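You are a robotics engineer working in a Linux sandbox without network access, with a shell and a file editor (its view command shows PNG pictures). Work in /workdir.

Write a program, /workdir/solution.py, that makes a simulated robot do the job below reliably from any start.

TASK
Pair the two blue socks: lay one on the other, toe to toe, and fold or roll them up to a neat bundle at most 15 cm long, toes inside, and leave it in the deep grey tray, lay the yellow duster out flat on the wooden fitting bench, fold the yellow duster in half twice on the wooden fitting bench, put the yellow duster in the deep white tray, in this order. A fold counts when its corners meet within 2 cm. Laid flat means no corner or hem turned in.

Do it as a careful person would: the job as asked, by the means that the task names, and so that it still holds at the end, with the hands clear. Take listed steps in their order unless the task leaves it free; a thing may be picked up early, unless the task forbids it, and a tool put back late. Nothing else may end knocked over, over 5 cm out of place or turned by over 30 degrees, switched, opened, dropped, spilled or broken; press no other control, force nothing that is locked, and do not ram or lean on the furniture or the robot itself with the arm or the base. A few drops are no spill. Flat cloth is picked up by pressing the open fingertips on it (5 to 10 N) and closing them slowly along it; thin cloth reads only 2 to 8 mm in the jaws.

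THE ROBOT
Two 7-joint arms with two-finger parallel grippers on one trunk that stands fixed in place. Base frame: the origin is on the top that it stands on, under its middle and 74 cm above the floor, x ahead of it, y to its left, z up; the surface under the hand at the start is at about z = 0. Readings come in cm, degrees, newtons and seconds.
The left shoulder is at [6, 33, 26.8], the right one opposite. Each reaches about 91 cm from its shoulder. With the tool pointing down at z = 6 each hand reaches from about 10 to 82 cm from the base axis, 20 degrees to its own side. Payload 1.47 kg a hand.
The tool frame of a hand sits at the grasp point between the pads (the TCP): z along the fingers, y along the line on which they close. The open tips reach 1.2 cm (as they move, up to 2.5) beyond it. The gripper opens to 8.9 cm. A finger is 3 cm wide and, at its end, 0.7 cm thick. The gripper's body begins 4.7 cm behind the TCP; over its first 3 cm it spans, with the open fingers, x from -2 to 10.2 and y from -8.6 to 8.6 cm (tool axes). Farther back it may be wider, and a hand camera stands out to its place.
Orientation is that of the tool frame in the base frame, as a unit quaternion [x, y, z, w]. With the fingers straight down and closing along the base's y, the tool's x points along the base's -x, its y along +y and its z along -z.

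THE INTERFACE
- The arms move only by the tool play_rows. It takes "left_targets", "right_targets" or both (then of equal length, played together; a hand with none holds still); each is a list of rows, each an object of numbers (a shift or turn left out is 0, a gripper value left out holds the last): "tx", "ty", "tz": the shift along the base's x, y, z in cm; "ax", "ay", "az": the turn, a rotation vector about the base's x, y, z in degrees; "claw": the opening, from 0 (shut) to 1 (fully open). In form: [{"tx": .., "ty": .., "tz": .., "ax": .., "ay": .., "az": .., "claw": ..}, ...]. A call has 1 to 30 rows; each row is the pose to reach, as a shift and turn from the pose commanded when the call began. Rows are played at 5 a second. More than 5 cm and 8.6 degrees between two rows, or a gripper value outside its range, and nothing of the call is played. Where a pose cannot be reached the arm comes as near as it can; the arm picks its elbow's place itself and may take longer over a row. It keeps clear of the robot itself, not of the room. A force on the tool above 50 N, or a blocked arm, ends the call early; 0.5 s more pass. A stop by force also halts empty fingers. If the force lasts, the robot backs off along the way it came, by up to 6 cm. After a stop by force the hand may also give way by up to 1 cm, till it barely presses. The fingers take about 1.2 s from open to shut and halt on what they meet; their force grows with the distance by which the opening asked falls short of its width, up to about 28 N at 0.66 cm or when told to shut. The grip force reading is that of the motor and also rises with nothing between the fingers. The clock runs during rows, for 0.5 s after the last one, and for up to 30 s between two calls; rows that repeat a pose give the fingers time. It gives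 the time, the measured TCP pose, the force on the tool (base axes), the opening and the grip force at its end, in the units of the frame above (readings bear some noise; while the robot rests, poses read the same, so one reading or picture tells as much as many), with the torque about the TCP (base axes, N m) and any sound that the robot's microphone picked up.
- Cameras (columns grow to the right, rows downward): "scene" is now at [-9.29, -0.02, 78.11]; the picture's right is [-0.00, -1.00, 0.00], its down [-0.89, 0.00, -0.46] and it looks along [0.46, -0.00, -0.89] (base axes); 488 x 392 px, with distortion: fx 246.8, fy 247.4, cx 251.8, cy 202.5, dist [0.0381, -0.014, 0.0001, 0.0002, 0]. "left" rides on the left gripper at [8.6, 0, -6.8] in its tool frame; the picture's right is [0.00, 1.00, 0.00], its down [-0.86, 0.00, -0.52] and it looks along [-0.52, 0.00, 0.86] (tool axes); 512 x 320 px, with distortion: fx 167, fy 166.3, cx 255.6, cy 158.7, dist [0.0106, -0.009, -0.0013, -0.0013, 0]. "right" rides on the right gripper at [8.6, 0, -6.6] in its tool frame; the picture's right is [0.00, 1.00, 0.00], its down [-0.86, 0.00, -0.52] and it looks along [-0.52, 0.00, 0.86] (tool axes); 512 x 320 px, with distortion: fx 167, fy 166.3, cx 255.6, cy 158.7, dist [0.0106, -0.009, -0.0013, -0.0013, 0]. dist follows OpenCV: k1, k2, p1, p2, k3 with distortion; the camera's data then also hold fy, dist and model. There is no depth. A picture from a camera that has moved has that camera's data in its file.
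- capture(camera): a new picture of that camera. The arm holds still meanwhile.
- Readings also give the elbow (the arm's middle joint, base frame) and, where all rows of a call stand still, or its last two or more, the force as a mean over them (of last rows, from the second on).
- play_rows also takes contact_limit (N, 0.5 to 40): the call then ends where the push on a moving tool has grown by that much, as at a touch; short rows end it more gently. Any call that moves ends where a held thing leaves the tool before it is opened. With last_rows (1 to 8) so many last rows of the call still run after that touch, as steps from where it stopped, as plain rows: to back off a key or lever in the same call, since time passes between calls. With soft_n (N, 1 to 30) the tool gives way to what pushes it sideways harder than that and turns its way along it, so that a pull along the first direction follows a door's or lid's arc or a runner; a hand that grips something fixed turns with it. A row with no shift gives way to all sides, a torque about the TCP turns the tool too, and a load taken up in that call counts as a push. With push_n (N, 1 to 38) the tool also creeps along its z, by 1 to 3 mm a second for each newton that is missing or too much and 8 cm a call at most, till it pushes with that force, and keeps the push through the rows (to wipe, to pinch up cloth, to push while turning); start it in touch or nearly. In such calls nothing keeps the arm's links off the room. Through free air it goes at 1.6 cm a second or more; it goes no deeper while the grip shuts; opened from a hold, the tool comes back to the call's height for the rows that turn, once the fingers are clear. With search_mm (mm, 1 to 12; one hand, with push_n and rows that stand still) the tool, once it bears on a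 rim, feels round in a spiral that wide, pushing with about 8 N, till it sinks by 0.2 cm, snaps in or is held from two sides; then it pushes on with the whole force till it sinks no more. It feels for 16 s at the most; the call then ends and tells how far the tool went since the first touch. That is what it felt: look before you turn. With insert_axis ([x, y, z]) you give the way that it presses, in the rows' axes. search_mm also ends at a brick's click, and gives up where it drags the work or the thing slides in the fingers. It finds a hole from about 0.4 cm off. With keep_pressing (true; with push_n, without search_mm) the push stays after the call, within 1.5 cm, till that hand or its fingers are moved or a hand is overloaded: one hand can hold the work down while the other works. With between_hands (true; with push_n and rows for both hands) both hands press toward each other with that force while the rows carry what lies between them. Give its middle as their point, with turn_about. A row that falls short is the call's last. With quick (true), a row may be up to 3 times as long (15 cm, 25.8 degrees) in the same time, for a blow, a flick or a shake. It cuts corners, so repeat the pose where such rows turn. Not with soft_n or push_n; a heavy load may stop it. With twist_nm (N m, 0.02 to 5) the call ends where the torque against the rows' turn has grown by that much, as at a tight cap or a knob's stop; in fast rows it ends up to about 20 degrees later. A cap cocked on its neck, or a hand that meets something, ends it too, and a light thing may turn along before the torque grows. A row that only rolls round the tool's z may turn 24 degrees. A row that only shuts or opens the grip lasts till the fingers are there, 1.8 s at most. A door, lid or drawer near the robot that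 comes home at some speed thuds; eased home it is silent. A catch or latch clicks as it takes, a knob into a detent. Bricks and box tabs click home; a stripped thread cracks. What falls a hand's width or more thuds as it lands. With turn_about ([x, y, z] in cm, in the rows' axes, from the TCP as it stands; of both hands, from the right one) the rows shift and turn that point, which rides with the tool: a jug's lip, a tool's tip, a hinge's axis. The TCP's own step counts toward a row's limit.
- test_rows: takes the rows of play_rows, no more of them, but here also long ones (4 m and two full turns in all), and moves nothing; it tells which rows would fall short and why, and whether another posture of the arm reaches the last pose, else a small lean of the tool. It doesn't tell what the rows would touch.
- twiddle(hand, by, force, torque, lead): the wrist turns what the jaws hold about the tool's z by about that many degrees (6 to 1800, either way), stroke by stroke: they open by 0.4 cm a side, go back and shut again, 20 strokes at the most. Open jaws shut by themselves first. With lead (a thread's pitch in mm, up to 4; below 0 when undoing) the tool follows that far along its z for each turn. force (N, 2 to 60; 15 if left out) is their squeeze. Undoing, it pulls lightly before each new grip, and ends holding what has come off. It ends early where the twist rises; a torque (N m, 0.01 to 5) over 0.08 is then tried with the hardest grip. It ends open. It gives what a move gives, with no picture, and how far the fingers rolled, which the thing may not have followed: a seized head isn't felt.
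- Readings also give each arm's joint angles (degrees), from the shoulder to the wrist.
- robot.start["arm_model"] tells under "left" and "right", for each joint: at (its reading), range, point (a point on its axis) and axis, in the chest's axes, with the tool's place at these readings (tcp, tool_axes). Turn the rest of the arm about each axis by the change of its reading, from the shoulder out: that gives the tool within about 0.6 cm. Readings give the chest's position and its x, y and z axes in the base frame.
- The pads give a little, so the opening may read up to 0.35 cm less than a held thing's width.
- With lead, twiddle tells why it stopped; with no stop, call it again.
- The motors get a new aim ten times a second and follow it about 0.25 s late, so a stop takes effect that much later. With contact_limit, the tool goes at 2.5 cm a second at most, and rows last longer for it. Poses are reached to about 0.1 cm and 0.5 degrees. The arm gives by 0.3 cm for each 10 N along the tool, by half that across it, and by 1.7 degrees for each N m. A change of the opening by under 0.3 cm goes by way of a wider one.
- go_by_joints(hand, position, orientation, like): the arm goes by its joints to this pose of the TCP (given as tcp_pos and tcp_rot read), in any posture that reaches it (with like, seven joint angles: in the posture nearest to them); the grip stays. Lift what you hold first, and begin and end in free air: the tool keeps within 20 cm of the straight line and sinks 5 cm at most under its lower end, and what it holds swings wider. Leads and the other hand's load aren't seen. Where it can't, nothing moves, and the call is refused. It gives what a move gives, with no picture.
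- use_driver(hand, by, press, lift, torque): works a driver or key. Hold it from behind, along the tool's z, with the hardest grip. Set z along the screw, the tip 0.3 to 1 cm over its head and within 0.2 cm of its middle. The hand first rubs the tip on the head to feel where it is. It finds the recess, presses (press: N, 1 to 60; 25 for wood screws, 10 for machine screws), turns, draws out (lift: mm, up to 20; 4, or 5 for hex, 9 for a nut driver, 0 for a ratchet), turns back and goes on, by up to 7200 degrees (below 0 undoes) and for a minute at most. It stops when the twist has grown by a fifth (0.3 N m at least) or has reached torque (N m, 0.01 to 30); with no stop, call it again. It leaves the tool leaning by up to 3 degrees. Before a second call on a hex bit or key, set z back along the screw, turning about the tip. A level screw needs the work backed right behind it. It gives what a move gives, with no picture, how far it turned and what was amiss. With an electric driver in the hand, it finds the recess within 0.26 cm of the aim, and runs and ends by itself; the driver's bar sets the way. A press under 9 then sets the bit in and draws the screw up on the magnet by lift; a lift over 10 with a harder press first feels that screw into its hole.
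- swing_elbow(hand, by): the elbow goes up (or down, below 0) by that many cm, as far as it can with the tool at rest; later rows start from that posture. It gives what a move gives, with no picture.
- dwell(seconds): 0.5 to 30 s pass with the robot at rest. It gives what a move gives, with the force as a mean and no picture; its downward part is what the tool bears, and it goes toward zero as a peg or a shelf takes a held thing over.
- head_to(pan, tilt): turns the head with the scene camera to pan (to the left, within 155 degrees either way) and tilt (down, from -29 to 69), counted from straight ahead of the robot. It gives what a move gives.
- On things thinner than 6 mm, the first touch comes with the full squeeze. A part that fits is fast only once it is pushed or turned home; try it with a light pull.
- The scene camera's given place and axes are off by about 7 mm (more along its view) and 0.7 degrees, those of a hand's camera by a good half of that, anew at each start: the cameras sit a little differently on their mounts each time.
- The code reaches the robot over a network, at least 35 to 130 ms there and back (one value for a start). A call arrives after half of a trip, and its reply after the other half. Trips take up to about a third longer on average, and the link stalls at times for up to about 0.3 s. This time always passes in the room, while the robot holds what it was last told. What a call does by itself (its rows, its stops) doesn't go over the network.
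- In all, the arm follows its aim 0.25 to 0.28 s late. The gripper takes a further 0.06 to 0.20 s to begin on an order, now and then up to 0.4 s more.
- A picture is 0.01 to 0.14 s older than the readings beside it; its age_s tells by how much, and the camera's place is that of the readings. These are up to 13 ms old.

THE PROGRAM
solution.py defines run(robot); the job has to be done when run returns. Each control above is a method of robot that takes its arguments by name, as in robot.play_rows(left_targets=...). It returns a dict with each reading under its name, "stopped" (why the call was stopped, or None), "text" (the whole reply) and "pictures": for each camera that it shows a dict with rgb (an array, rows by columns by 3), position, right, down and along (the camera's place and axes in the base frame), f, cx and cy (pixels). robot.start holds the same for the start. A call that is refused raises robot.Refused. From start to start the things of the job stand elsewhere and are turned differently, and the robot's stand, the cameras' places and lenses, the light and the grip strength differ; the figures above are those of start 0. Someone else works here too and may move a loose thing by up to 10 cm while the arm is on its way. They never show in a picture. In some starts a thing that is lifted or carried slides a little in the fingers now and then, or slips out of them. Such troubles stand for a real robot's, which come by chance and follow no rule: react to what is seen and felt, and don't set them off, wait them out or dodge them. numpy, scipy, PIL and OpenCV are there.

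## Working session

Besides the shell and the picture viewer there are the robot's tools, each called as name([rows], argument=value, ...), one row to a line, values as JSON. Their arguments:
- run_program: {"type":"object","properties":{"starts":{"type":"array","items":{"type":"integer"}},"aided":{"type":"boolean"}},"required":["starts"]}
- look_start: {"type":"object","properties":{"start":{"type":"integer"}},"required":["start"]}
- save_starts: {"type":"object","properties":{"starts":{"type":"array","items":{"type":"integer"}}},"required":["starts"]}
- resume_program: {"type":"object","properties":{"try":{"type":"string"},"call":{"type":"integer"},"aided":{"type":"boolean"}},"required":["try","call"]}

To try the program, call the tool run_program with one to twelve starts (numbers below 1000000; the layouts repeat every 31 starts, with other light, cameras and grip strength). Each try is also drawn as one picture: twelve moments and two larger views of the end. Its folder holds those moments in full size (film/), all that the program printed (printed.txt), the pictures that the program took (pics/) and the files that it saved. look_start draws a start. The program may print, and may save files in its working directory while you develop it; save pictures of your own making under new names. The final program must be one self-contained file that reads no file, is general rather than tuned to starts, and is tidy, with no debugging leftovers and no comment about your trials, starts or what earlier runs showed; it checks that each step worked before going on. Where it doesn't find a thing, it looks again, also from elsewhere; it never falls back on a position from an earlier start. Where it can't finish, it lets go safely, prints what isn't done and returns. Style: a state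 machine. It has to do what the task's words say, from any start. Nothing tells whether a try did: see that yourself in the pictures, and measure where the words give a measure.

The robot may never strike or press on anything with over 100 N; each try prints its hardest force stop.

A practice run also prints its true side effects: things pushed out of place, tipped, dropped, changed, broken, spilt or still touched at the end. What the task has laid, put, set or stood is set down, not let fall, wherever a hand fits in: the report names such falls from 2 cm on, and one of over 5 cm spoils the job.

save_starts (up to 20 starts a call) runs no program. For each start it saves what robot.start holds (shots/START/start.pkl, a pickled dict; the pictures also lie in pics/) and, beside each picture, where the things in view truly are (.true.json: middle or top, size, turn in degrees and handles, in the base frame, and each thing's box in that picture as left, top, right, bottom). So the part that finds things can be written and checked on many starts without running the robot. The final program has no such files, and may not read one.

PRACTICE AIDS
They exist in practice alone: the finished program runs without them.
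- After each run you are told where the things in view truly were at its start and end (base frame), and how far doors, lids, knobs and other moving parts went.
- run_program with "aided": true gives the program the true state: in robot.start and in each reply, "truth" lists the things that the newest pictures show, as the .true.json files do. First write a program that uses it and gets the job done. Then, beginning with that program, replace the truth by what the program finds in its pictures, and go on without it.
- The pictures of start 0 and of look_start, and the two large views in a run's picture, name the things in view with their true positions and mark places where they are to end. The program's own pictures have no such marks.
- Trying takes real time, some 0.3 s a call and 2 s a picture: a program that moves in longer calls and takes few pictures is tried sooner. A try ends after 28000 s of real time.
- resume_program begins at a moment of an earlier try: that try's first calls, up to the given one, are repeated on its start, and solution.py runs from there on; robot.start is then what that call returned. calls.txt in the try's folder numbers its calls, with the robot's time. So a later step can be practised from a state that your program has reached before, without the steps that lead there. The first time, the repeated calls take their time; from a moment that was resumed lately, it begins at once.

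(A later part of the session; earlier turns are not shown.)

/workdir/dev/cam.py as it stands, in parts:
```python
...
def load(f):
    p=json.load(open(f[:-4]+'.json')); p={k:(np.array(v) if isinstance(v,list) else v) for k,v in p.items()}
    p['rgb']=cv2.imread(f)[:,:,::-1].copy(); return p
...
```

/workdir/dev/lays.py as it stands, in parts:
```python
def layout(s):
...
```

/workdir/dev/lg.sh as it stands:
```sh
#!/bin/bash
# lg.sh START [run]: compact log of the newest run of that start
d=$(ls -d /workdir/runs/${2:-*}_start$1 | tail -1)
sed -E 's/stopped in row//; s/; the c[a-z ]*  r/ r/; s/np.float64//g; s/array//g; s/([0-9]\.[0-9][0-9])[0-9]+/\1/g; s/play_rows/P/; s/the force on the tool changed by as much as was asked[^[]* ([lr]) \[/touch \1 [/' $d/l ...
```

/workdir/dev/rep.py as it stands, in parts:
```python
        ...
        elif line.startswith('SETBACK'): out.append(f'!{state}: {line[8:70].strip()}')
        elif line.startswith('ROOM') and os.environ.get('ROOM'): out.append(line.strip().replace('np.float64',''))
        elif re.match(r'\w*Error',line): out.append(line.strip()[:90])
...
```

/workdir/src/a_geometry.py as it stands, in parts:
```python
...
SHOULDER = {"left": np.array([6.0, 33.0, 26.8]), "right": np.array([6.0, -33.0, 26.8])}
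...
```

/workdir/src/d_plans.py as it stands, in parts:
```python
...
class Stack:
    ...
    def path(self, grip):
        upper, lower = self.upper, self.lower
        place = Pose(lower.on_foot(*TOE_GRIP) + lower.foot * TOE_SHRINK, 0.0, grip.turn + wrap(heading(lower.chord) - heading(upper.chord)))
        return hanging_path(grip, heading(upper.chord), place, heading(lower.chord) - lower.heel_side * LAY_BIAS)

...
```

```bash
cd /workdir; ONLY=s python dev/rep.py 028 | sed -E 's/ \| ![a-z_]*duster[^|]*//g; s/ \| !(fold_in|survey)[^|]*//g' | cut -c1-420; R=028 python dev/v_socks.py 9 '*inspect_socks[234]' 0 1 2 3 5 8 10 13 15 20 24
```

```text
0 (L0,824.5s) 
   LAY_:0 TOES:0 HEEL:0 HEEL:l20,s3.5 BUND:b6.5 | S1 321:36.9x15.2 toe(-1.2,0.3) cuff(2.5,0.5) | S2 201:23.7x10.6 T(8.1,-2.4)(6.8,-2.0) | S3 119:12.5x10.8/14.4 T(4.6,-1.4)(3.8,-0.9) H(6.2,5.7) | S4 126:12.6x12.3/14.0 T(2.6,-2.5)(1.8,-1.8) H(3.6,5.0)| !inspect_duster3: the trays cannot be found
1 (L1,696.6s) 
   LAY_:0 TOES:-1.5 HEEL:0 HEEL:l0,s4 BUND:b8 | S1 320:36.7x15.3 toe(-1.4,0.7) cuff(0.7,-0.0) | S2 195:23.8x10.3 T(7.7,-1.1)(6.2,-0.3) | S3 118:13.0x10.5/14.2 T(4.7,-0.6)(4.4,1.7) H(3.3,6.0) | S4 129:13.1x11.4/14.5 T(4.4,-0.9)(4.0,1.3) H(2.1,6.3)
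2 (L2,816.7s) 
   LAY_:0 TOES:-1.5 HEEL:1 HEEL:l20,s3.5 BUND:b5 | S1 327:36.8x15.2 toe(-0.1,0.2) cuff(1.4,0.1) | S2 200:24.0x10.5 T(7.7,-1.1)(6.3,0.4) | S3 113:12.8x10.2/13.7 T(5.3,-0.7)(4.5,1.5) H(3.1,4.8) | S4 127:13.5x11.2/14.3 T(4.1,-2.1)(3.1,0.5) H(1.0,4.2)| !inspect_duster3: stopped (right hand): the arm was blocked (upper arm on someth| !inspect_duster3: stopped (right hand): the arm was blocked (upper arm on someth| !inspec
3 (L3,739.5s) 
   LAY_:-1 TOES:-1.5 HEEL:0 HEEL:l35,s3 BUND:b6.5 | S1 360:37.2x16.3 toe(-0.8,0.4) cuff(0.2,-1.9) | S2 225:24.2x11.1 T(7.4,-2.2)(6.1,-0.9) | S3 124:13.1x11.2/14.5 T(4.6,-1.7)(4.3,0.4) H(2.9,4.4) | S4 132:13.0x12.1/14.9 T(4.2,-2.2)(4.0,-0.1) H(2.0,4.3)| !spread_duster: stopped in row 12 (right hand): the arm was blocked (forearm o| !inspect_duster3: the right arm would touch a wall| !inspect_duster3: the right arm wou
5 (L5,736.1s) 
   LAY_:0 TOES:0 HEEL:0 HEEL:l20,s3.5 BUND:b6.5| !survey: stopped in row 2 (right hand): the arm was blocked (forearm on| !survey: stopped in row 2 (right hand): the arm was blocked (forearm on| S1 314:36.1x15.2 toe(-0.8,0.3) cuff(1.2,0.4) | S2 199:23.8x11.0 T(7.9,-3.0)(6.0,-1.2) | S3 119:12.4x10.9/14.0 T(5.0,-2.0)(4.2,-0.1) H(4.7,5.9) | S4 130:12.7x12.0/14.5 T(3.5,-3.3)(2.8,-1.4) H(1.5,5.1)| !inspect_duster0: stoppe
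8 (L8,1710.6s) 
   LAY_:-1 TOES:-1.5 HEEL:0 HEEL:l35,s3 BUND:b6.5 | !stack_socks: stopped in row 1 (left hand): the arm was blocked; the command | S1 297:36.6x14.8+293:36.7x14.5 toe(4.3,11.1) cuff(4.7,11.8) | S1 318:37.0x14.9 toe(-1.3,0.6) cuff(1.1,0.2) | S2 190:23.5x10.2 T(7.6,-1.0)(6.0,-0.1) | S3 115:12.6x10.1/14.2 T(4.7,-0.6)(4.0,1.1) H(3.1,6.3) | S4 121:12.9x10.8/14.3 T(3.9,-1.5)(3.4,0.1) H(1.8,6.0)| !inspect_duster3: the trays 
10 (L10,803.8s) 
   LAY_:1 TOES:-2.5 HEEL:0 HEEL:l20,s3.5 BUND:b8 | S1 318:36.6x15.0 toe(-0.8,0.9) cuff(1.6,0.8) | S2 187:23.9x10.3 T(9.1,-1.2)(8.3,-0.2) | S3 113:12.6x10.2/14.7 T(6.1,0.3)(5.9,1.4) H(7.0,5.4) | S4 115:11.5x11.1/13.9 T(3.7,-0.8)(3.6,0.3) H(4.0,4.8)| !drag_duster: the left hand holds nothing| !drag_duster: the left hand holds nothing
11 (L11,2128.1s) 
   LAY_:1 TOES:-2.5 HEEL:0 HEEL:l20,s3.5 BUND:b8 | S1 341:37.1x15.6 toe(-0.8,0.1) cuff(1.0,-1.7) | S2 207:23.3x10.6 T(7.5,-0.8)(5.5,0.9) | S3 113:12.7x10.6/14.1 T(4.8,-0.5)(4.4,1.6) H(2.2,4.2) | !inspect_socks3: no clear view of the grey tray | S3 113:12.6x10.6/13.9 T(4.8,-0.5)(4.4,1.6) H(2.2,4.2) | !inspect_socks3: no clear view of the grey tray | S3 113:12.6x10.6/14.0 T(4.8,-0.5)(4.4,1.6) H(2.2,4.2) | !inspect_sock
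13 (L13,723.8s) 
   LAY_:0 TOES:-1.5 HEEL:-1 HEEL:l0,s4 BUND:b6.5 | S1 317:36.5x15.4 toe(-1.2,0.6) cuff(1.3,0.7) | S2 194:24.0x10.5 T(7.7,-0.9)(6.2,0.2) | S3 114:12.2x11.1/14.0 T(5.7,-0.4)(4.6,1.7) H(5.9,6.6) | S4 124:13.0x11.2/14.2 T(4.0,-1.4)(3.0,0.4) H(3.3,6.0)| !inspect_duster3: the right arm would touch a wall| !inspect_duster3: the right arm would touch a wall| !inspect_duster3: the right hand fell short| !inspect_duster3: the 
15 (L15,977.1s) 
   LAY_:0 TOES:-1.5 HEEL:1 HEEL:l20,s3.5 BUND:b5 | !stack_socks: stopped in row 1 (left hand): the arm was blocked (hand on som | S1 301:36.7x14.9+298:36.8x14.5 toe(3.1,11.5) cuff(3.6,12.4) | S1 325:37.1x14.6 toe(-0.4,0.3) cuff(1.8,-0.3) | S2 196:24.0x10.3 T(8.2,-1.5)(7.0,-0.2) | S3 122:13.8x10.1/14.8 T(4.8,-0.7)(4.0,1.4) H(0.7,5.3) | S4 135:14.3x11.1/15.1 T(3.4,-1.9)(2.6,0.3) H(-0.6,5.1)
20 (L20,705.5s) 
   LAY_:0 TOES:-1.5 HEEL:-1 HEEL:l0,s4 BUND:b6.5 | S1 345:37.4x14.8 toe(-0.1,0.4) cuff(2.1,-3.0) | S2 215:24.3x11.2 T(8.5,-1.1)(7.1,0.5) | S3 119:11.9x11.8/14.2 T(5.7,-0.3)(4.6,2.0) H(4.7,5.6) | S4 126:13.6x11.7/14.9 T(2.5,-0.2)(1.5,2.0) H(2.6,6.4)
24 (L24,1001.6s) 
   LAY_:0 TOES:-1.5 HEEL:0 HEEL:l0,s4 BUND:b8 | S1 355:36.8x16.1 toe(0.7,0.6) cuff(-0.0,-2.2) | S2 226:24.3x11.1 T(7.9,-2.3)(6.7,-0.2) | S3 118:12.5x10.8/14.9 T(5.2,-2.0)(5.5,1.1) H(4.4,2.9) | S4 118:12.4x11.5/14.5 T(3.4,-2.5)(2.9,0.5) H(1.5,3.1)| !spread_duster: stopped in row 22 (right hand): the arm was blocked; the comma| !spread_duster: stopped in row 10 (right hand): the arm was blocked (forearm o
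```

View /workdir/view/a.png

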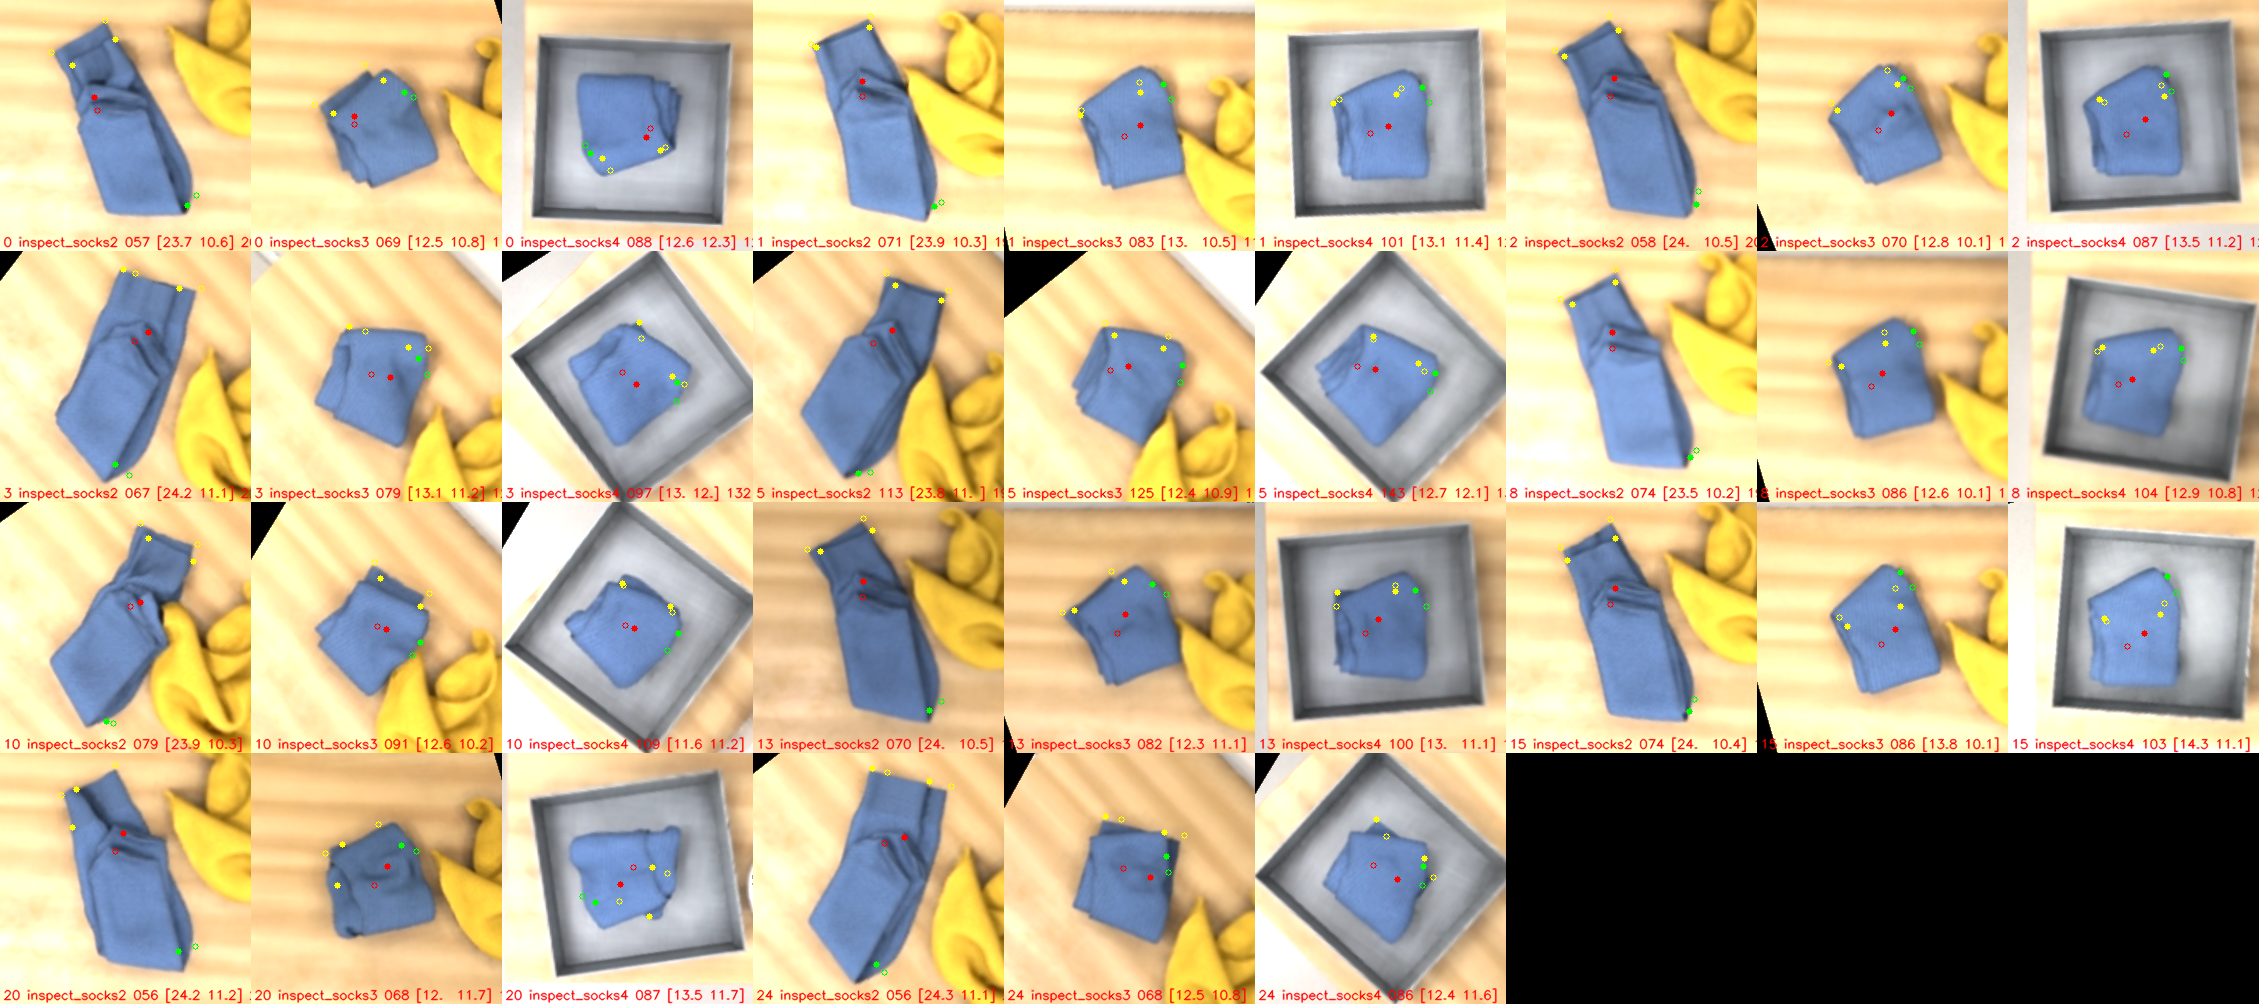

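```bash
cd /workdir; W=260 dev/lg.sh 5 028 | grep -v "^     T\|^CPU" | sed -n 3,50p | cut -c1-250
```

```text
== survey
[1] head_to  r2 t1.7  
[2] capture  r2 t  scene
[3] head_to  r3 t4.5  
[4] capture  r2 t  scene
[5] head_to  r2 t6.5  
[6] capture  r1 t  scene
[7] P 4 r2 t8.3   l [43.9,50.16,15.15] F[0.1,0.8,0.5] w8.88 g0.1 E[9,34,56] J[-36,-4,12,135,1,49,149]
[8] go_by_joints  r1 t9.4   l [43.86,49.94,15.18] F[0.5,0.6,-0.4] w8.88 g0.1 E[9,34,56] J[-25,-4,1,135,0,49,150]
     like [-24, -6, 0, 134, 0, 51, 150]
[9] P 9 r2 t11.2  3 (right hand): the arm was blocked (forearm on something outside) r [31.86,1.56,32.6] F[-0.5,0.0,0.7] w8.88 g0.1 E[23,-41,50] J[140,-43,-62,113,-40,88,-94]
SETBACK  3 (right hand): the arm was blocked (forearm on something outside); the commanded pose is now the measured one
== survey
[10] head_to  r3 t13.1  
[11] capture  r2 t  scene
[12] head_to  r3 t15.9  
[13] capture  r1 t  scene
[14] head_to  r3 t17.9  
[15] capture  r1 t  scene
[16] P 1 r1 t19.0   l [43.86,49.94,15.17] F[0.9,0.1,0.0] w8.88 g0.2 E[9,34,56] J[-25,-4,1,135,0,49,150]
[17] go_by_joints  r1 t19.8   l [43.86,49.94,15.18] F[0.2,0.5,-0.3] w8.88 g0.1 E[9,34,56] J[-25,-4,1,135,0,49,150]
     like [-24, -6, 0, 134, 0, 51, 150]
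[18] P 8 r3 t21.6  2 (right hand): the arm was blocked (forearm on something outside) r [31.91,1.7,32.0] F[0.1,0.0,0.3] w8.88 g0.0 E[22,-41,50] J[136,-41,-61,115,-38,83,-96]
SETBACK  2 (right hand): the arm was blocked (forearm on something outside); the commanded pose is now the measured one
== survey
[19] head_to  r3 t23.5  
[20] capture  r1 t  scene
[21] head_to  r3 t26.3  
[22] capture  r1 t  scene
[23] head_to  r2 t28.2  
[24] capture  r1 t  scene
[25] P 1 r1 t29.4   l [43.85,49.95,15.18] F[-0.8,-0.2,-0.8] w8.88 g0.1 E[9,34,56] J[-25,-4,1,135,0,49,150]
[26] go_by_joints  r1 t30.2   l [43.85,49.95,15.18] F[-0.2,-0.6,0.1] w8.88 g0.0 E[9,34,56] J[-25,-4,1,135,0,49,150]
     like [-24, -6, 0, 134, 0, 51, 150]
[27] P 7 r2 t32.0  3 (right hand): the arm was blocked (forearm on something outside) r [31.69,2.12,30.72] F[0.3,-0.7,-0.1] w8.88 g0.0 E[21,-42,51] J[133,-40,-60,119,-38,78,-96]
SETBACK  3 (right hand): the arm was blocked (forearm on something outside); the commanded pose is now the measured one
== survey
[28] head_to  r3 t33.9  
[29] capture  r1 t  scene
[30] head_to  r3 t36.7  
[31] capture  r1 t  scene
[32] head_to  r2 t38.7  
[33] capture  r1 t  scene
[34] P 1 r1 t39.8   l [43.85,49.94,15.17] F[0.9,-0.1,0.4] w8.88 g0.0 E[9,34,56] J[-25,-4,1,135,0,49,150]
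[35] go_by_joints  r1 t40.6   l [43.85,49.94,15.18] F[-0.3,-0.3,0.8] w8.88 g0.1 E[9,34,56] J[-25,-4,1,135,0,49,150]
     like [-24, -6, 0, 134, 0, 51, 150]
[36] P 5 r2 t42.4  2 (right hand): the arm was blocked (forearm on something outside) r [31.8,2.53,29.48] F[-0.7,0.8,-1.1] w8.88 g0.1 E[19,-42,52] J[129,-38,-58,124,-39,72,-97]
SETBACK  2 (right hand): the arm was blocked (forearm on something outside); the commanded pose is now the measured one
```

```bash
cd /workdir; cat dev/t_block.py dev/t_shelf2.py dev/t1.py; cat dev/kin.py | head -60
```

```text
exec(open('/workdir/dev/kin.py').read())
rooms={l:layout(l) for l in range(31)}
for s,f,line,h,tcp,E,J in entries():
    if 'blocked' in line and f'({h} hand)' in line:
        R=rooms[s%31]; P,A,t,T=fk(h,J); n=R.wall_normals[0]; o=R.wall_offsets[0]; al=left_of(n)
        g=lambda p:'(%.0f,%.0f,%.1f)'%(o-p[:2]@n,(p[:2]-R.bench.centre)@al,p[2])
        pose=Pose.of_tool(tcp,Rotation.from_matrix(T),0.5)
        m=re.search(r'blocked \(([^)]*)',line)
        print(f.split('/')[3],h,m[1][:12] if m else '?',J.astype(int),'elbow',g(P[3]),'j5',g(P[4]),'wrist',g(P[5]),'model %.1f'%R.off_walls(Arm(h,pose)),'rw %.0f'%(R.wall_offsets[1]-P[3][:2]@R.wall_normals[1]))
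import pickle,numpy as np
from scipy.optimize import differential_evolution
rows=pickle.load(open('/tmp/shelf.pkl','rb'))
B=np.array([r[0] for r in rows]); E,L,U,A=[np.array([r[k] for r in rows]) for k in(5,6,7,8)]
def gap(x):
    D,H,lat,r1,r2,a0=x
    g=[]
    for k in np.linspace(0,1,6):
        c=E+L*lat*(1-k)+U*7.75*k+A*a0*k; r=r1+(r2-r1)*k
        d=np.c_[c[:,0]-D,H-c[:,1]]; g.append(np.hypot(*np.maximum(d,0).T)+np.minimum(d.max(1),0)-r)
    for al in (a0+5,a0+10,a0+15,a0+20):
        c=E+U*7.75+A*al; d=np.c_[c[:,0]-D,H-c[:,1]]; g.append(np.hypot(*np.maximum(d,0).T)+np.minimum(d.max(1),0)-r2)
    return np.min(g,0)
def cost(x):
    g=gap(x); return (np.abs(g[B]-0.2)**1.5).sum()+(np.maximum(-g[~B],0)**1.5).sum()*2
res=differential_evolution(cost,[(18,30),(60,66),(-9,9),(4,6.5),(4,5.5),(0,14)],seed=1,tol=1e-4); print(res.x.round(2),res.fun)
g=gap(res.x)
for r,x in zip(rows,g):
    if r[0] and ('027' in r[2] or '018' in r[2] or '022' in r[2] or '020' in r[2]): print('B',r[2],r[4].astype(int),round(x,1))
print('021',g[B&np.array(['021' in r[2] for r in rows])].round(1))
for i in np.argsort(np.where(B,99,g))[:14]: print('ok',rows[i][2],rows[i][3],rows[i][4].astype(int),round(g[i],1),rows[i][10])
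import sys,json,glob; 
src=''.join(open(f).read() for f in sorted(glob.glob('/workdir/src/[a-y]_*.py'))); exec(src)
np.set_printoptions(precision=2,suppress=True,linewidth=160)
def loadv(f):
    p=json.load(open(f[:-4]+'.json')); p['rgb']=cv2.imread(f)[:,:,::-1].copy(); return View(p)
def top(view,centre,half=20,z=0.3,cell=0.1):
    g=Grid(centre,half,cell); c,seen=view.from_above(g,z); im=np.clip(c-4,0,255).astype(np.uint8)[::-1,::-1].copy()
    im[~seen[::-1,::-1]]//=2
    n=im.shape[0]-1
    px=lambda p:(int(round(n-(p[1]-g.origin[1])/cell)),int(round(n-(p[0]-g.origin[0])/cell)))
    return im,px
def tile(ims,cols,out='/workdir/view/a.png'):
    h=max(i.shape[0] for i in ims); w=max(i.shape[1] for i in ims)
    ims=[np.pad(i,((0,h-i.shape[0]),(0,w-i.shape[1]),(0,0))) for i in ims]
    while len(ims)%cols: ims.append(np.zeros_like(ims[0]))
    cv2.imwrite(out,np.vstack([np.hstack(ims[i:i+cols]) for i in range(0,len(ims),cols)])[:,:,::-1])
def text(im,t,p=(3,12),c=(255,0,0)): cv2.putText(im,t,p,0,0.42,c,1,cv2.LINE_AA)
def show_duster(v,around,half=21,cell=0.1):
    sh=cloth_in(v,is_yellow,around)
    if not sh: return top(v,around,half,cell=cell)[0]
    s=sh[0]; im,px=top(v,s.box.centre,half,cell=cell)
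    for c in s.corners():
        cv2.circle(im,px(c.xy),2,(255,0,0),-1); text(im,f'{c.quality():.2f} {c.angle:.0f}',(px(c.xy)[0]-30,px(c.xy)[1]-5),(0,0,160))
    text(im,f'{s.area:.0f} {s.whole}'); return im
import pickle
def pv(f):
    d=pickle.load(open(f,'rb')); v=View.__new__(View); v.__dict__.update(d); v.rgb=v.rgb.astype(np.float32); v.blocked=np.unpackbits(d['blocked'])[:v.rgb.shape[0]*v.rgb.shape[1]].reshape(v.rgb.shape[:2])>0; return v
def views(start,pat,run='*'):
    d=sorted(glob.glob(f'/workdir/runs/{run}_start{start}'))[-1]; return sorted(glob.glob(f'{d}/views/{pat}.pkl'))
exec(open('/workdir/dev/t1.py').read()); exec(open('/workdir/dev/lays.py').read())
import re,os
M=pickle.load(open('/workdir/shots/0/start.pkl','rb'))['arm_model']
def fk(hand,q):
    m=M[hand]; P=np.array(m['point'])+[0,0,26.8]; A=np.array(m['axis']); tcp=np.array(m['tcp'])+[0,0,26.8]; T=np.array(m['tool_axes']).T
    for i in range(7):
        R=Rotation.from_rotvec(A[i]*(q[i]-m['at'][i]),degrees=True); p=P[i].copy()
        P[i+1:]=R.apply(P[i+1:]-p)+p if i<6 else P[i+1:]; 
        if i<6: A[i+1:]=R.apply(A[i+1:])
        tcp=R.apply(tcp-p)+p; T=R.as_matrix()@T
    return P,A,tcp,T
def entries():
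    for f in glob.glob('/workdir/runs/*/log.txt'):
        s=int(f.split('start')[1].split('/')[0])
        for line in open(f):
            for m in re.finditer(r' ([lr]) (\[[^]]*\]) F\S+ w\S+ g\S+ E(\[[^]]*\]) J(\[[^]]*\])',line):
                yield s,f,line,{'l':'left','r':'right'}[m[1]],np.array(json.loads(m[2])),np.array(json.loads(m[3])),np.array(json.loads(m[4]),float)
```

```bash
cd /workdir; cat dev/lays.py; python - <<'E'
exec(open('/workdir/dev/kin.py').read())
for s in sorted(int(os.path.basename(d)) for d in glob.glob('/workdir/shots/*')):
    st=pickle.load(open(f'/workdir/shots/{s}/start.pkl','rb')); R=layout(s%31)
    J=np.array(st['right_joint angles']); L=np.array(st['left_joint angles'])
    if abs(J[2])>25 or abs(L[2])>25 or s%31 in(3,5,10,12,21,24,25,27,28):
        n=R.wall_normals[0]; o=R.wall_offsets[0]
        print(s,s%31,'R',J.astype(int),np.round(st['right_tcp_pos']),'E',np.round(st['right_elbow']),'off %.0f sh %.0f'%(o-np.array(st['right_elbow'][:2])@n,o-SHOULDER['right'][:2]@n),'L',L.astype(int))
m=pickle.load(open('/workdir/shots/0/start.pkl','rb'))['arm_model']['right']; print(m)
E
W=260 dev/lg.sh 5 028 | grep -v "^     T\|^CPU\|head_to\|scene$" | sed -n 26,42p | cut -c1-250
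```

```text
def layout(s):
    th={}
    for k in [s]+[x for x in map(int,__import__('os').listdir('/workdir/shots')) if x%31==s and x!=s]:
      for c in('scene','left','right'):
        for t in json.load(open(f'/workdir/shots/{k}/pics/000_{c}.true.json'))['things']:
            if 'bench' in t['name']: th['bench']=Box(np.array(t['top'][:2]),t['yaw'],np.array(t['size']))
            elif 'tray' in t['name']: th[t['name'].split()[1]]=Box(np.array(t.get('centre',t.get('top'))[:2]),t['yaw'],np.array([21.,20]) if 'white' in t['name'] else np.array([20.,19]))
            elif 'duster' in t['name']: th['duster']=t
    R=Room(th['bench']); R.trays={k:th[k] for k in('white','grey') if k in th}; R.duster=th['duster']; return R
def draw(R,cell=0.4):
    im=np.full((330,420,3),255,np.uint8); px=lambda p:np.round(np.stack([(100-p[...,1])/cell,(110-p[...,0])/cell],-1)).astype(np.int32)
    cv2.fillPoly(im,[px(R.bench.corners())],(235,215,180))
    for t in R.trays.values(): cv2.fillPoly(im,[px(t.corners())],(130,130,130))
    for f in(*SHOULDER.values(),np.zeros(2)): cv2.circle(im,tuple(px(f[:2])),int(6.5/cell),(0,0,0),-1)
    cv2.circle(im,tuple(px(np.array(R.duster['centre'][:2]))),int(9/cell),(230,190,0),1)
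    return im,px
1 1 R [  38   14    5   91   -1   74 -135] [46.  5. 27.] E [ 15. -25.  54.] off 58 sh 68 L [-69 -23  37 123  14  76 141]
3 3 R [ -15   17   48  104  -14   65 -142] [53. -8. 21.] E [ 18. -32.  54.] off 18 sh 26 L [-64 -25  35 117  14  84 146]
5 5 R [145 -43 -64 105 -38  95 -94] [32.  1. 34.] E [ 24. -40.  50.] off 9 sh 26 L [-37 -12  11 114   2  77 153]
8 8 R [  45    4    3   97    0   77 -130] [39.  5. 31.] E [ 11. -27.  55.] off 62 sh 68 L [-76 -22  50 126  18  69 145]
10 10 R [  24   25   17   77   -7   78 -138] [53.  3. 27.] E [ 21. -25.  51.] off 21 sh 26 L [-72 -21  44 130  16  66 142]
11 11 R [  40   18    6   85   -1   76 -132] [46.  8. 28.] E [ 16. -23.  53.] off 57 sh 68 L [-62 -20  33 130  12  67 144]
12 12 R [  -3   27   60   89  -23   77 -120] [46.  6. 27.] E [ 22. -29.  52.] off 17 sh 26 L [-56 -25  26 123  11  79 145]
13 13 R [-102  -26   87  101   26   80  159] [ 55. -33.  30.] E [ 14. -21.  53.] off 55 sh 62 L [-33 -23   6 127   2  75 152]
15 15 R [  36   14    7   96   -1   69 -136] [46.  4. 25.] E [ 15. -26.  54.] off 58 sh 68 L [-73 -22  45 129  17  67 143]
21 21 R [  -2   28   37   87  -17   70 -142] [59. -7. 22.] E [ 24. -30.  51.] off 15 sh 26 L [-56 -14  37 126   9  66 156]
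22 22 R [  27   10   13  103   -2   66 -138] [46.  1. 24.] E [ 14. -27.  55.] off 54 sh 62 L [-53 -45  30 130  21  90 149]
24 24 R [ -10   35   80   78  -35   94 -115] [46.  4. 34.] E [ 25. -31.  50.] off 14 sh 26 L [-45 -19  30 126  10  70 159]
25 25 R [ -21   25   72  102  -25   71 -122] [46.  0. 24.] E [ 21. -34.  53.] off 15 sh 26 L [-43 -21  11 124   4  76 146]
27 27 R [  16   22   23   87   -9   71 -138] [53.  0. 24.] E [ 20. -27.  52.] off 20 sh 26 L [-41 -26  16 122   7  82 152]
28 28 R [   1   22   38   90  -14   72 -137] [53. -2. 25.] E [ 21. -29.  52.] off 18 sh 26 L [-39 -27  23 132  10  73 158]
33 2 R [  45    4    3   98    0   77 -130] [39.  5. 31.] E [ 11. -27.  55.] off 58 sh 62 L [-61 -22  29 119  10  79 144]
34 3 R [ -12   30   61   84  -26   81 -129] [53. -2. 28.] E [ 24. -32.  51.] off 14 sh 26 L [  49  -33  -42  131  -22   75 -162]
36 5 R [   3   20   33   96  -11   66 -140] [53. -4. 21.] E [ 20. -29.  53.] off 19 sh 26 L [-43 -18  28 119   8  76 162]
44 13 R [ 52   7 -54 113   6  62 174] [ 55. -33.  22.] E [ 14. -30.  56.] off 55 sh 62 L [-44 -22   6 120   2  82 141]
47 16 R [  36   13    7   92   -1   73 -136] [46.  4. 27.] E [ 15. -26.  54.] off 53 sh 62 L [-58 -15  29 122   8  71 147]
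53 22 R [  45    5    5   96    0   78 -130] [39.  6. 32.] E [ 11. -27.  56.] off 57 sh 62 L [-61 -22  28 116  10  83 143]
55 24 R [ -30   41  105   97  -39   94 -104] [39.  1. 34.] E [ 24. -38.  49.] off 9 sh 26 L [-58 -14  32 125   8  67 150]
56 25 R [  26   25   15   79   -6   76 -138] [53.  3. 26.] E [ 21. -24.  51.] off 21 sh 26 L [-27 -30  14 130   7  79 163]
58 27 R [ -19   35   91   96  -35   86 -105] [39.  6. 30.] E [ 24. -34.  51.] off 13 sh 26 L [-64 -17  41 122  12  71 151]
67 5 R [ -23   37   88   89  -37   89 -114] [46.  1. 31.] E [ 24. -36.  50.] off 11 sh 26 L [-64 -16  41 127  12  65 151]
75 13 R [-56 -31  47 129  23  73 159] [ 43. -33.  26.] E [  3. -21.  54.] off 66 sh 62 L [-61 -13  35 122   8  68 150]
98 5 R [  97   26  -72   87   25   84 -155] [46.  3. 31.] E [  9. -18.  52.] off 34 sh 26 L [-68 -26  43 115  17  85 149]
106 13 R [-102  -25   88  104   26   77  160] [ 55. -33.  28.] E [ 14. -22.  53.] off 55 sh 62 L [-48 -16  24 124   7  71 152]
{'at': [33.2, 10.69, 8.64, 88.68, -1.62, 80.75, -138.04], 'range': [[-175.0, 175.0], [-116.0, 118.0], [-175.0, 175.0], [-3.0, 181.0], [-175.0, 175.0], [-95.0, 178.0], [-175.0, 175.0]], 'point': [[6.0, -33.0, 0.0], [6.0, -33.0, 0.0], [10.55, -30.02, 28.8], [14.38, -26.57, 27.83], [40.59, -3.3, 29.98], [40.59, -3.3, 29.98], [46.25, 1.78, 20.28]], 'axis': [[0.0, 0.0, 1.0], [-0.5476, 0.8368, 0.0], [0.1552, 0.1016, 0.9827], [-0.6649, 0.7464, 0.0279], [0.734, 0.6599, -0.1607], [-0.6686, 0.7436, 0.0], [0.0001, 0.0001, -1.0]], 'slides': [False, False, False, False, False, False, False], 'tcp': [46.25, 1.78, 5.3], 'tool_axes': [[-1.0, 0.0, -0.0001], [0.0, 1.0, 0.0001], [0.0001, 0.0001, -1.0]]}
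SETBACK  2 (right hand): the arm was blocked (forearm on something outside); the commanded pose is now the measured one
== survey
[43] P 1 r1 t50.2   l [43.85,49.95,15.18] F[-0.1,0.0,0.4] w8.88 g0.2 E[9,34,56] J[-25,-4,1,135,0,49,150]
[44] go_by_joints  r1 t51.0   l [43.85,49.95,15.18] F[0.2,0.7,0.3] w8.88 g0.1 E[9,34,56] J[-25,-4,1,135,0,49,150]
     like [-24, -6, 0, 134, 0, 51, 150]
[45] P 5 r2 t52.9  3 (right hand): the arm was blocked (forearm on something outside) r [31.84,3.14,26.95] F[0.4,-0.2,0.1] w8.88 g0.0 E[18,-43,52] J[124,-36,-57,130,-41,61,-96]
SETBACK  3 (right hand): the arm was blocked (forearm on something outside); the commanded pose is now the measured one
== survey
[52] P 1 r1 t60.6   l [43.85,49.95,15.17] F[-0.3,0.3,-0.4] w8.88 g0.1 E[9,34,56] J[-25,-4,1,135,0,49,150]
[53] go_by_joints  r1 t61.4   l [43.85,49.95,15.18] F[0.2,-0.1,-0.4] w8.88 g0.1 E[9,34,56] J[-25,-4,1,135,0,49,150]
     like [-24, -6, 0, 134, 0, 51, 150]
[54] P 4 r2 t63.0   r [31.99,3.42,15.14] F[-0.3,0.7,0.6] w8.88 g0.1 E[20,-35,53] J[151,-28,-91,127,-33,57,-103]
[55] swing_elbow  r1 t64.2   r [32.01,3.42,15.15] F[0.3,0.4,-0.5] w8.88 g0.1 E[14,-31,55] J[153,-11,-97,128,-14,51,-117]
[56] go_by_joints  r4 t66.9   r [32.03,3.39,15.18] F[0.2,0.3,-0.1] w8.88 g0.1 E[9,-28,56] J[73,1,-19,129,0,50,-128]
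     like [54, 0, 0, 128, 0, 52, -127]
[57] go_by_joints  r10 t73.4   r [33.95,-25.51,12.18] F[0.8,0.4,0.0] w8.88 g0.1 E[-3,-35,55] J[13,-27,2,162,1,45,-1]
     like [15, -29, 0, 160, 0, 48, 0]
```

```bash
cd /workdir; sed -i "s#glob.glob('/workdir/runs/\*/log.txt')#glob.glob('/workdir/runs/'+os.environ.get('R','')+'*/log.txt')#" dev/kin.py; R=028 python dev/t_block.py | sort | uniq | cut -c1-200; grep -h ROOM runs/028_start{5,3,24,2,13,10}/log.txt | sed 's/np.float64//g'
```

```text
028_start15 left hand on some [-14  -6   0 102 -12  88 107] elbow (65,34,56.5) j5 (32,42,60.6) wrist (32,42,60.6) model 6.4 rw 101
028_start2 right upper arm on [ 102   -2   16  147   77  125 -104] elbow (65,-54,56.3) j5 (77,-31,32.6) wrist (77,-31,32.6) model 1.8 rw 13
028_start2 right upper arm on [100  -4 -20 141   9  51 -76] elbow (61,-54,56.4) j5 (57,-26,36.5) wrist (57,-26,36.5) model -0.3 rw 13
028_start2 right upper arm on [102  -3 -15 130   5  69 -95] elbow (62,-54,56.3) j5 (60,-22,41.9) wrist (60,-22,41.9) model -0.0 rw 13
028_start24 right ? [ 55  23   1  70   0 100 150] elbow (29,-23,51.7) j5 (35,11,57.7) wrist (35,11,57.7) model 4.0 rw 44
028_start24 right forearm on s [ 52  15   6  90  -2  80 -13] elbow (28,-26,53.8) j5 (36,8,52.4) wrist (36,8,52.4) model 2.8 rw 41
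028_start24 right forearm on s [58 12  1 95  0 73 -9] elbow (29,-28,54.4) j5 (37,6,51.8) wrist (37,6,51.8) model 1.9 rw 39
028_start3 right ? [ 60  23  -6  70   2 106 131] elbow (30,-13,51.7) j5 (36,21,57.7) wrist (36,21,57.7) model 4.1 rw 54
028_start3 right forearm on s [51 19  6 80 -2 84 -2] elbow (28,-14,52.8) j5 (35,20,55.2) wrist (35,20,55.2) model 3.2 rw 53
028_start5 right ? [ 20 -10   4 136   1  54  -1] elbow (26,-43,56.6) j5 (14,-13,42.7) wrist (14,-13,42.7) model 0.0 rw 24
028_start5 right ? [ 21  -5   3 130   1  55  15] elbow (25,-41,56.4) j5 (13,-11,43.2) wrist (13,-11,43.2) model 0.2 rw 26
028_start5 right ? [ 32   3   0 120  -2  58   2] elbow (24,-37,55.8) j5 (17,-5,43.6) wrist (17,-5,43.6) model 0.5 rw 30
028_start5 right ? [ 32  -3  -4 128   1  56   1] elbow (25,-40,56.3) j5 (15,-9,43.0) wrist (15,-9,43.0) model 0.4 rw 27
028_start5 right forearm on s [ 19  -9   5 134   1  55  -2] elbow (26,-43,56.6) j5 (14,-13,43.3) wrist (14,-13,43.3) model 0.0 rw 24
028_start5 right forearm on s [ 19  -9   5 135   1  55  -1] elbow (26,-43,56.6) j5 (14,-13,42.7) wrist (14,-13,42.7) model -0.0 rw 24
028_start5 right forearm on s [ 20  -9   4 135   1  54  -1] elbow (26,-43,56.6) j5 (14,-13,42.7) wrist (14,-13,42.7) model 0.0 rw 24
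028_start5 right forearm on s [ 20  -9   4 135   1  55  -2] elbow (26,-43,56.6) j5 (14,-13,42.7) wrist (14,-13,42.7) model -0.0 rw 24
028_start5 right forearm on s [ 23  -8   1 134   0  55  -1] elbow (26,-43,56.5) j5 (14,-12,42.7) wrist (14,-12,42.7) model 0.1 rw 24
028_start5 right forearm on s [ 24  -8   1 134   0  55   0] elbow (26,-43,56.5) j5 (15,-12,42.7) wrist (15,-12,42.7) model 0.0 rw 24
028_start5 right forearm on s [124 -36 -57 130 -41  61 -96] elbow (10,-42,52.2) j5 (28,-12,49.2) wrist (28,-12,49.2) model -3.6 rw 25
028_start5 right forearm on s [129 -38 -58 124 -39  72 -97] elbow (10,-41,51.6) j5 (28,-11,52.3) wrist (28,-11,52.3) model -6.6 rw 26
028_start5 right forearm on s [133 -40 -60 119 -38  78 -96] elbow (9,-40,50.9) j5 (27,-10,54.2) wrist (27,-10,54.2) model -8.0 rw 27
028_start5 right forearm on s [136 -41 -61 115 -38  83 -96] elbow (9,-39,50.6) j5 (27,-9,55.9) wrist (27,-9,55.9) model -9.2 rw 28
028_start5 right forearm on s [140 -43 -62 113 -40  88 -94] elbow (8,-37,49.9) j5 (27,-8,56.4) wrist (27,-8,56.4) model -9.9 rw 30
028_start8 left ? [-13  -6  -1 101 -12  89 107] elbow (65,34,56.5) j5 (32,43,61.2) wrist (32,43,61.2) model 6.2 rw 101
028_start8 right arm near the [ 99 -33  -9 150   7  73 127] elbow (65,-44,54.2) j5 (66,-10,45.4) wrist (66,-10,45.4) model 16.5 rw 23
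ROOM [-0.4   1.07] [('grey', 0.6), ('white', 0.0)]
ROOM [-0.47  0.35] [('grey', 0.3), ('white', 0.2)]
ROOM [-0.28  0.66] [('grey', 0.3), ('white', 0.5)]
ROOM [-1.16 -0.  ] [('grey', 0.1), ('white', 0.4)]
ROOM [-1.16  0.02] [('grey', 0.2), ('white', 0.6)]
ROOM [-0.22  0.72] [('grey', 0.4), ('white', 0.3)]
```

```bash
cd /workdir; cat dev/t_shelf.py; W=330 dev/lg.sh 15 028 | grep -v "^     T\|^CPU" | grep -B7 -A3 "arm was blocked (hand" | head -14; W=330 dev/lg.sh 24 028 | grep -v "^     T\|^CPU" | grep -B3 "^SETBACK.*blocked" | cut -c1-330
```

```text
exec(open('/workdir/dev/kin.py').read())
rooms={l:layout(l) for l in range(31)}
rows=[]
for s,f,line,h,tcp,E,J in entries():
    R=rooms[s%31]; n=R.wall_normals[0]; o=R.wall_offsets[0]
    if o-E[:2]@n>42: continue
    P,A,t,T=fk(h,J); fw=direction(P[5]-P[3]); a=A[4]*np.sign(A[4]@fw); u=(P[5]-P[3])-a*((P[5]-P[3])@a); u=direction(u); lat=np.cross(u,a)
    W=lambda v:np.array([-v[:2]@n,v[2]])
    blocked='blocked' in line and f'({h} hand)' in line
    rows.append((blocked,s%31,f.split('/')[3],h,J,np.array([o,0])+W(P[3]),W(lat),W(u),W(a),(P[3][:2]-R.bench.centre)@left_of(n),line[:12]))
pickle.dump(rows,open('/tmp/shelf.pkl','wb')); print(len(rows),sum(r[0] for r in rows))
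[42] go_by_joints  r2 t80.1   l [47.85,49.52,12.26] F[-0.3,0.8,0.4] w8.87 g0.0 E[13,36,56] J[-18,4,-3,130,0,45,53]
     like [-22, 3, 0, 129, 0, 47, 54]
[43] go_by_joints  r3 t81.9   l [46.32,48.62,35.59] F[0.6,-0.4,0.2] w8.87 g0.0 E[8,33,56] J[-14,-7,0,104,-12,87,107]
     like [-14, -6, 0, 101, 0, 89, 107]
[44] capture  r1 t  left
SEEN [(300, [36.8, 14.9], 36.9), (297, [36.8, 14.5], 36.8)]
== stack_socks
[45] P 1 r2 t83.5  1 (left hand): the arm was blocked (hand on something outside); the command  l [46.35,48.4,36.6] F[0.9,-0.5,0.3] w4.13 g1.1 E[8,33,56] J[-14,-6,0,102,-12,88,107]
SETBACK  1 (left hand): the arm was blocked (hand on something outside); the commanded pose is now the measured one
== inspect_socks1
[46] P 1 r2 t85.3   l [46.2,48.68,35.45] F[-0.3,-0.5,0.2] w8.88 g0.0 E[8,33,57] J[-14,-7,0,104,-12,87,107]
[47] go_by_joints  r2 t86.6   l [44.94,46.7,35.54] F[-0.1,0.5,0.3] w8.88 g0.0 E[4,32,57] J[-17,-15,4,112,-12,81,84]
[175] P 6 r5 t375.4  5 (right hand): touch r [45.3,-8.77,3.22] F[-0.3,0.0,2.9] w3.99 g0.6 E[18,-26,53] J[30,18,1,130,-1,32,63]
[176] P 8 r22 t380.3   l [22.24,2.96,3.16] F[-0.1,1.0,9.6] w0.74 g16.0 E[9,28,56] J[57,1,4,156,0,24,32] r [45.22,-8.78,3.25] F[-0.4,-1.0,10.4] w0.41 g28.3 E[18,-26,53] J[31,18,1,131,-1,31,64]
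[177] P 22 r23 t385.3  22 (right hand): the arm was blocked; the commanded pose is now the measure  l [36.89,34.57,32.4] F[-0.4,0.3,0.8] w0.39 g7.6 E[-2,51,50] J[56,-48,-39,129,-27,91,-67] r [35.65,10.42,32.13] F[-0.8,-0.2,0.3] w0.41 g27.3 E[15,-20,52] J[55,23,1,70,0,100,150]
SETBACK  22 (right hand): the arm was blocked; the commanded pose is now the measured one
--
[195] P 6 r5 t428.4  5 (right hand): touch r [36.48,6.57,3.28] F[-0.1,0.5,3.2] w3.99 g0.3 E[16,-21,52] J[50,23,2,122,-2,35,-19]
[196] P 8 r37 t436.7   l [41.93,33.06,3.09] F[1.5,0.6,7.9] w0.61 g20.4 E[13,33,56] J[-1,3,1,152,0,24,100] r [36.27,6.66,3.24] F[-1.3,-0.6,6.9] w0.79 g4.8 E[16,-20,52] J[50,23,2,122,-2,34,-18]
[197] P 13 r11 t439.2  10 (right hand): the arm was blocked (forearm on something outside); the co  l [42.76,36.24,28.08] F[0.6,1.4,0.1] w0.5 g17.7 E[0,33,56] J[-2,-21,-3,130,-1,72,82] r [35.55,11.21,27.56] F[0.1,0.7,-1.0] w0.43 g26.8 E[13,-23,54] J[52,15,6,90,-2,80,-13]
SETBACK  10 (right hand): the arm was blocked (forearm on something outside); the commanded pose is now the measured one
--
[215] P 6 r4 t474.6  4 (right hand): touch r [33.2,11.15,3.96] F[-2.2,-1.2,4.5] w4.35 g1.6 E[15,-18,51] J[59,25,-1,118,1,37,-11]
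[216] P 8 r116 t501.2   l [41.84,37.6,3.08] F[-1.9,-1.0,7.8] w0.63 g16.4 E[13,34,56] J[-9,4,2,152,1,24,69] r [33.72,10.8,3.65] F[-1.9,1.1,5.9] w3.38 g17.3 E[15,-18,51] J[59,26,-1,118,1,37,-12]
[217] P 12 r14 t503.7  10 (right hand): the arm was blocked (forearm on something outside); the co  l [42.98,38.98,27.67] F[-0.4,0.6,1.0] w0.45 g27.7 E[1,32,56] J[-9,-21,0,130,0,70,64] r [33.85,13.12,27.06] F[-0.3,0.0,-0.3] w3.38 g17.7 E[12,-23,54] J[58,12,1,95,0,73,-9]
SETBACK  10 (right hand): the arm was blocked (forearm on something outside); the commanded pose is now the measured one
```

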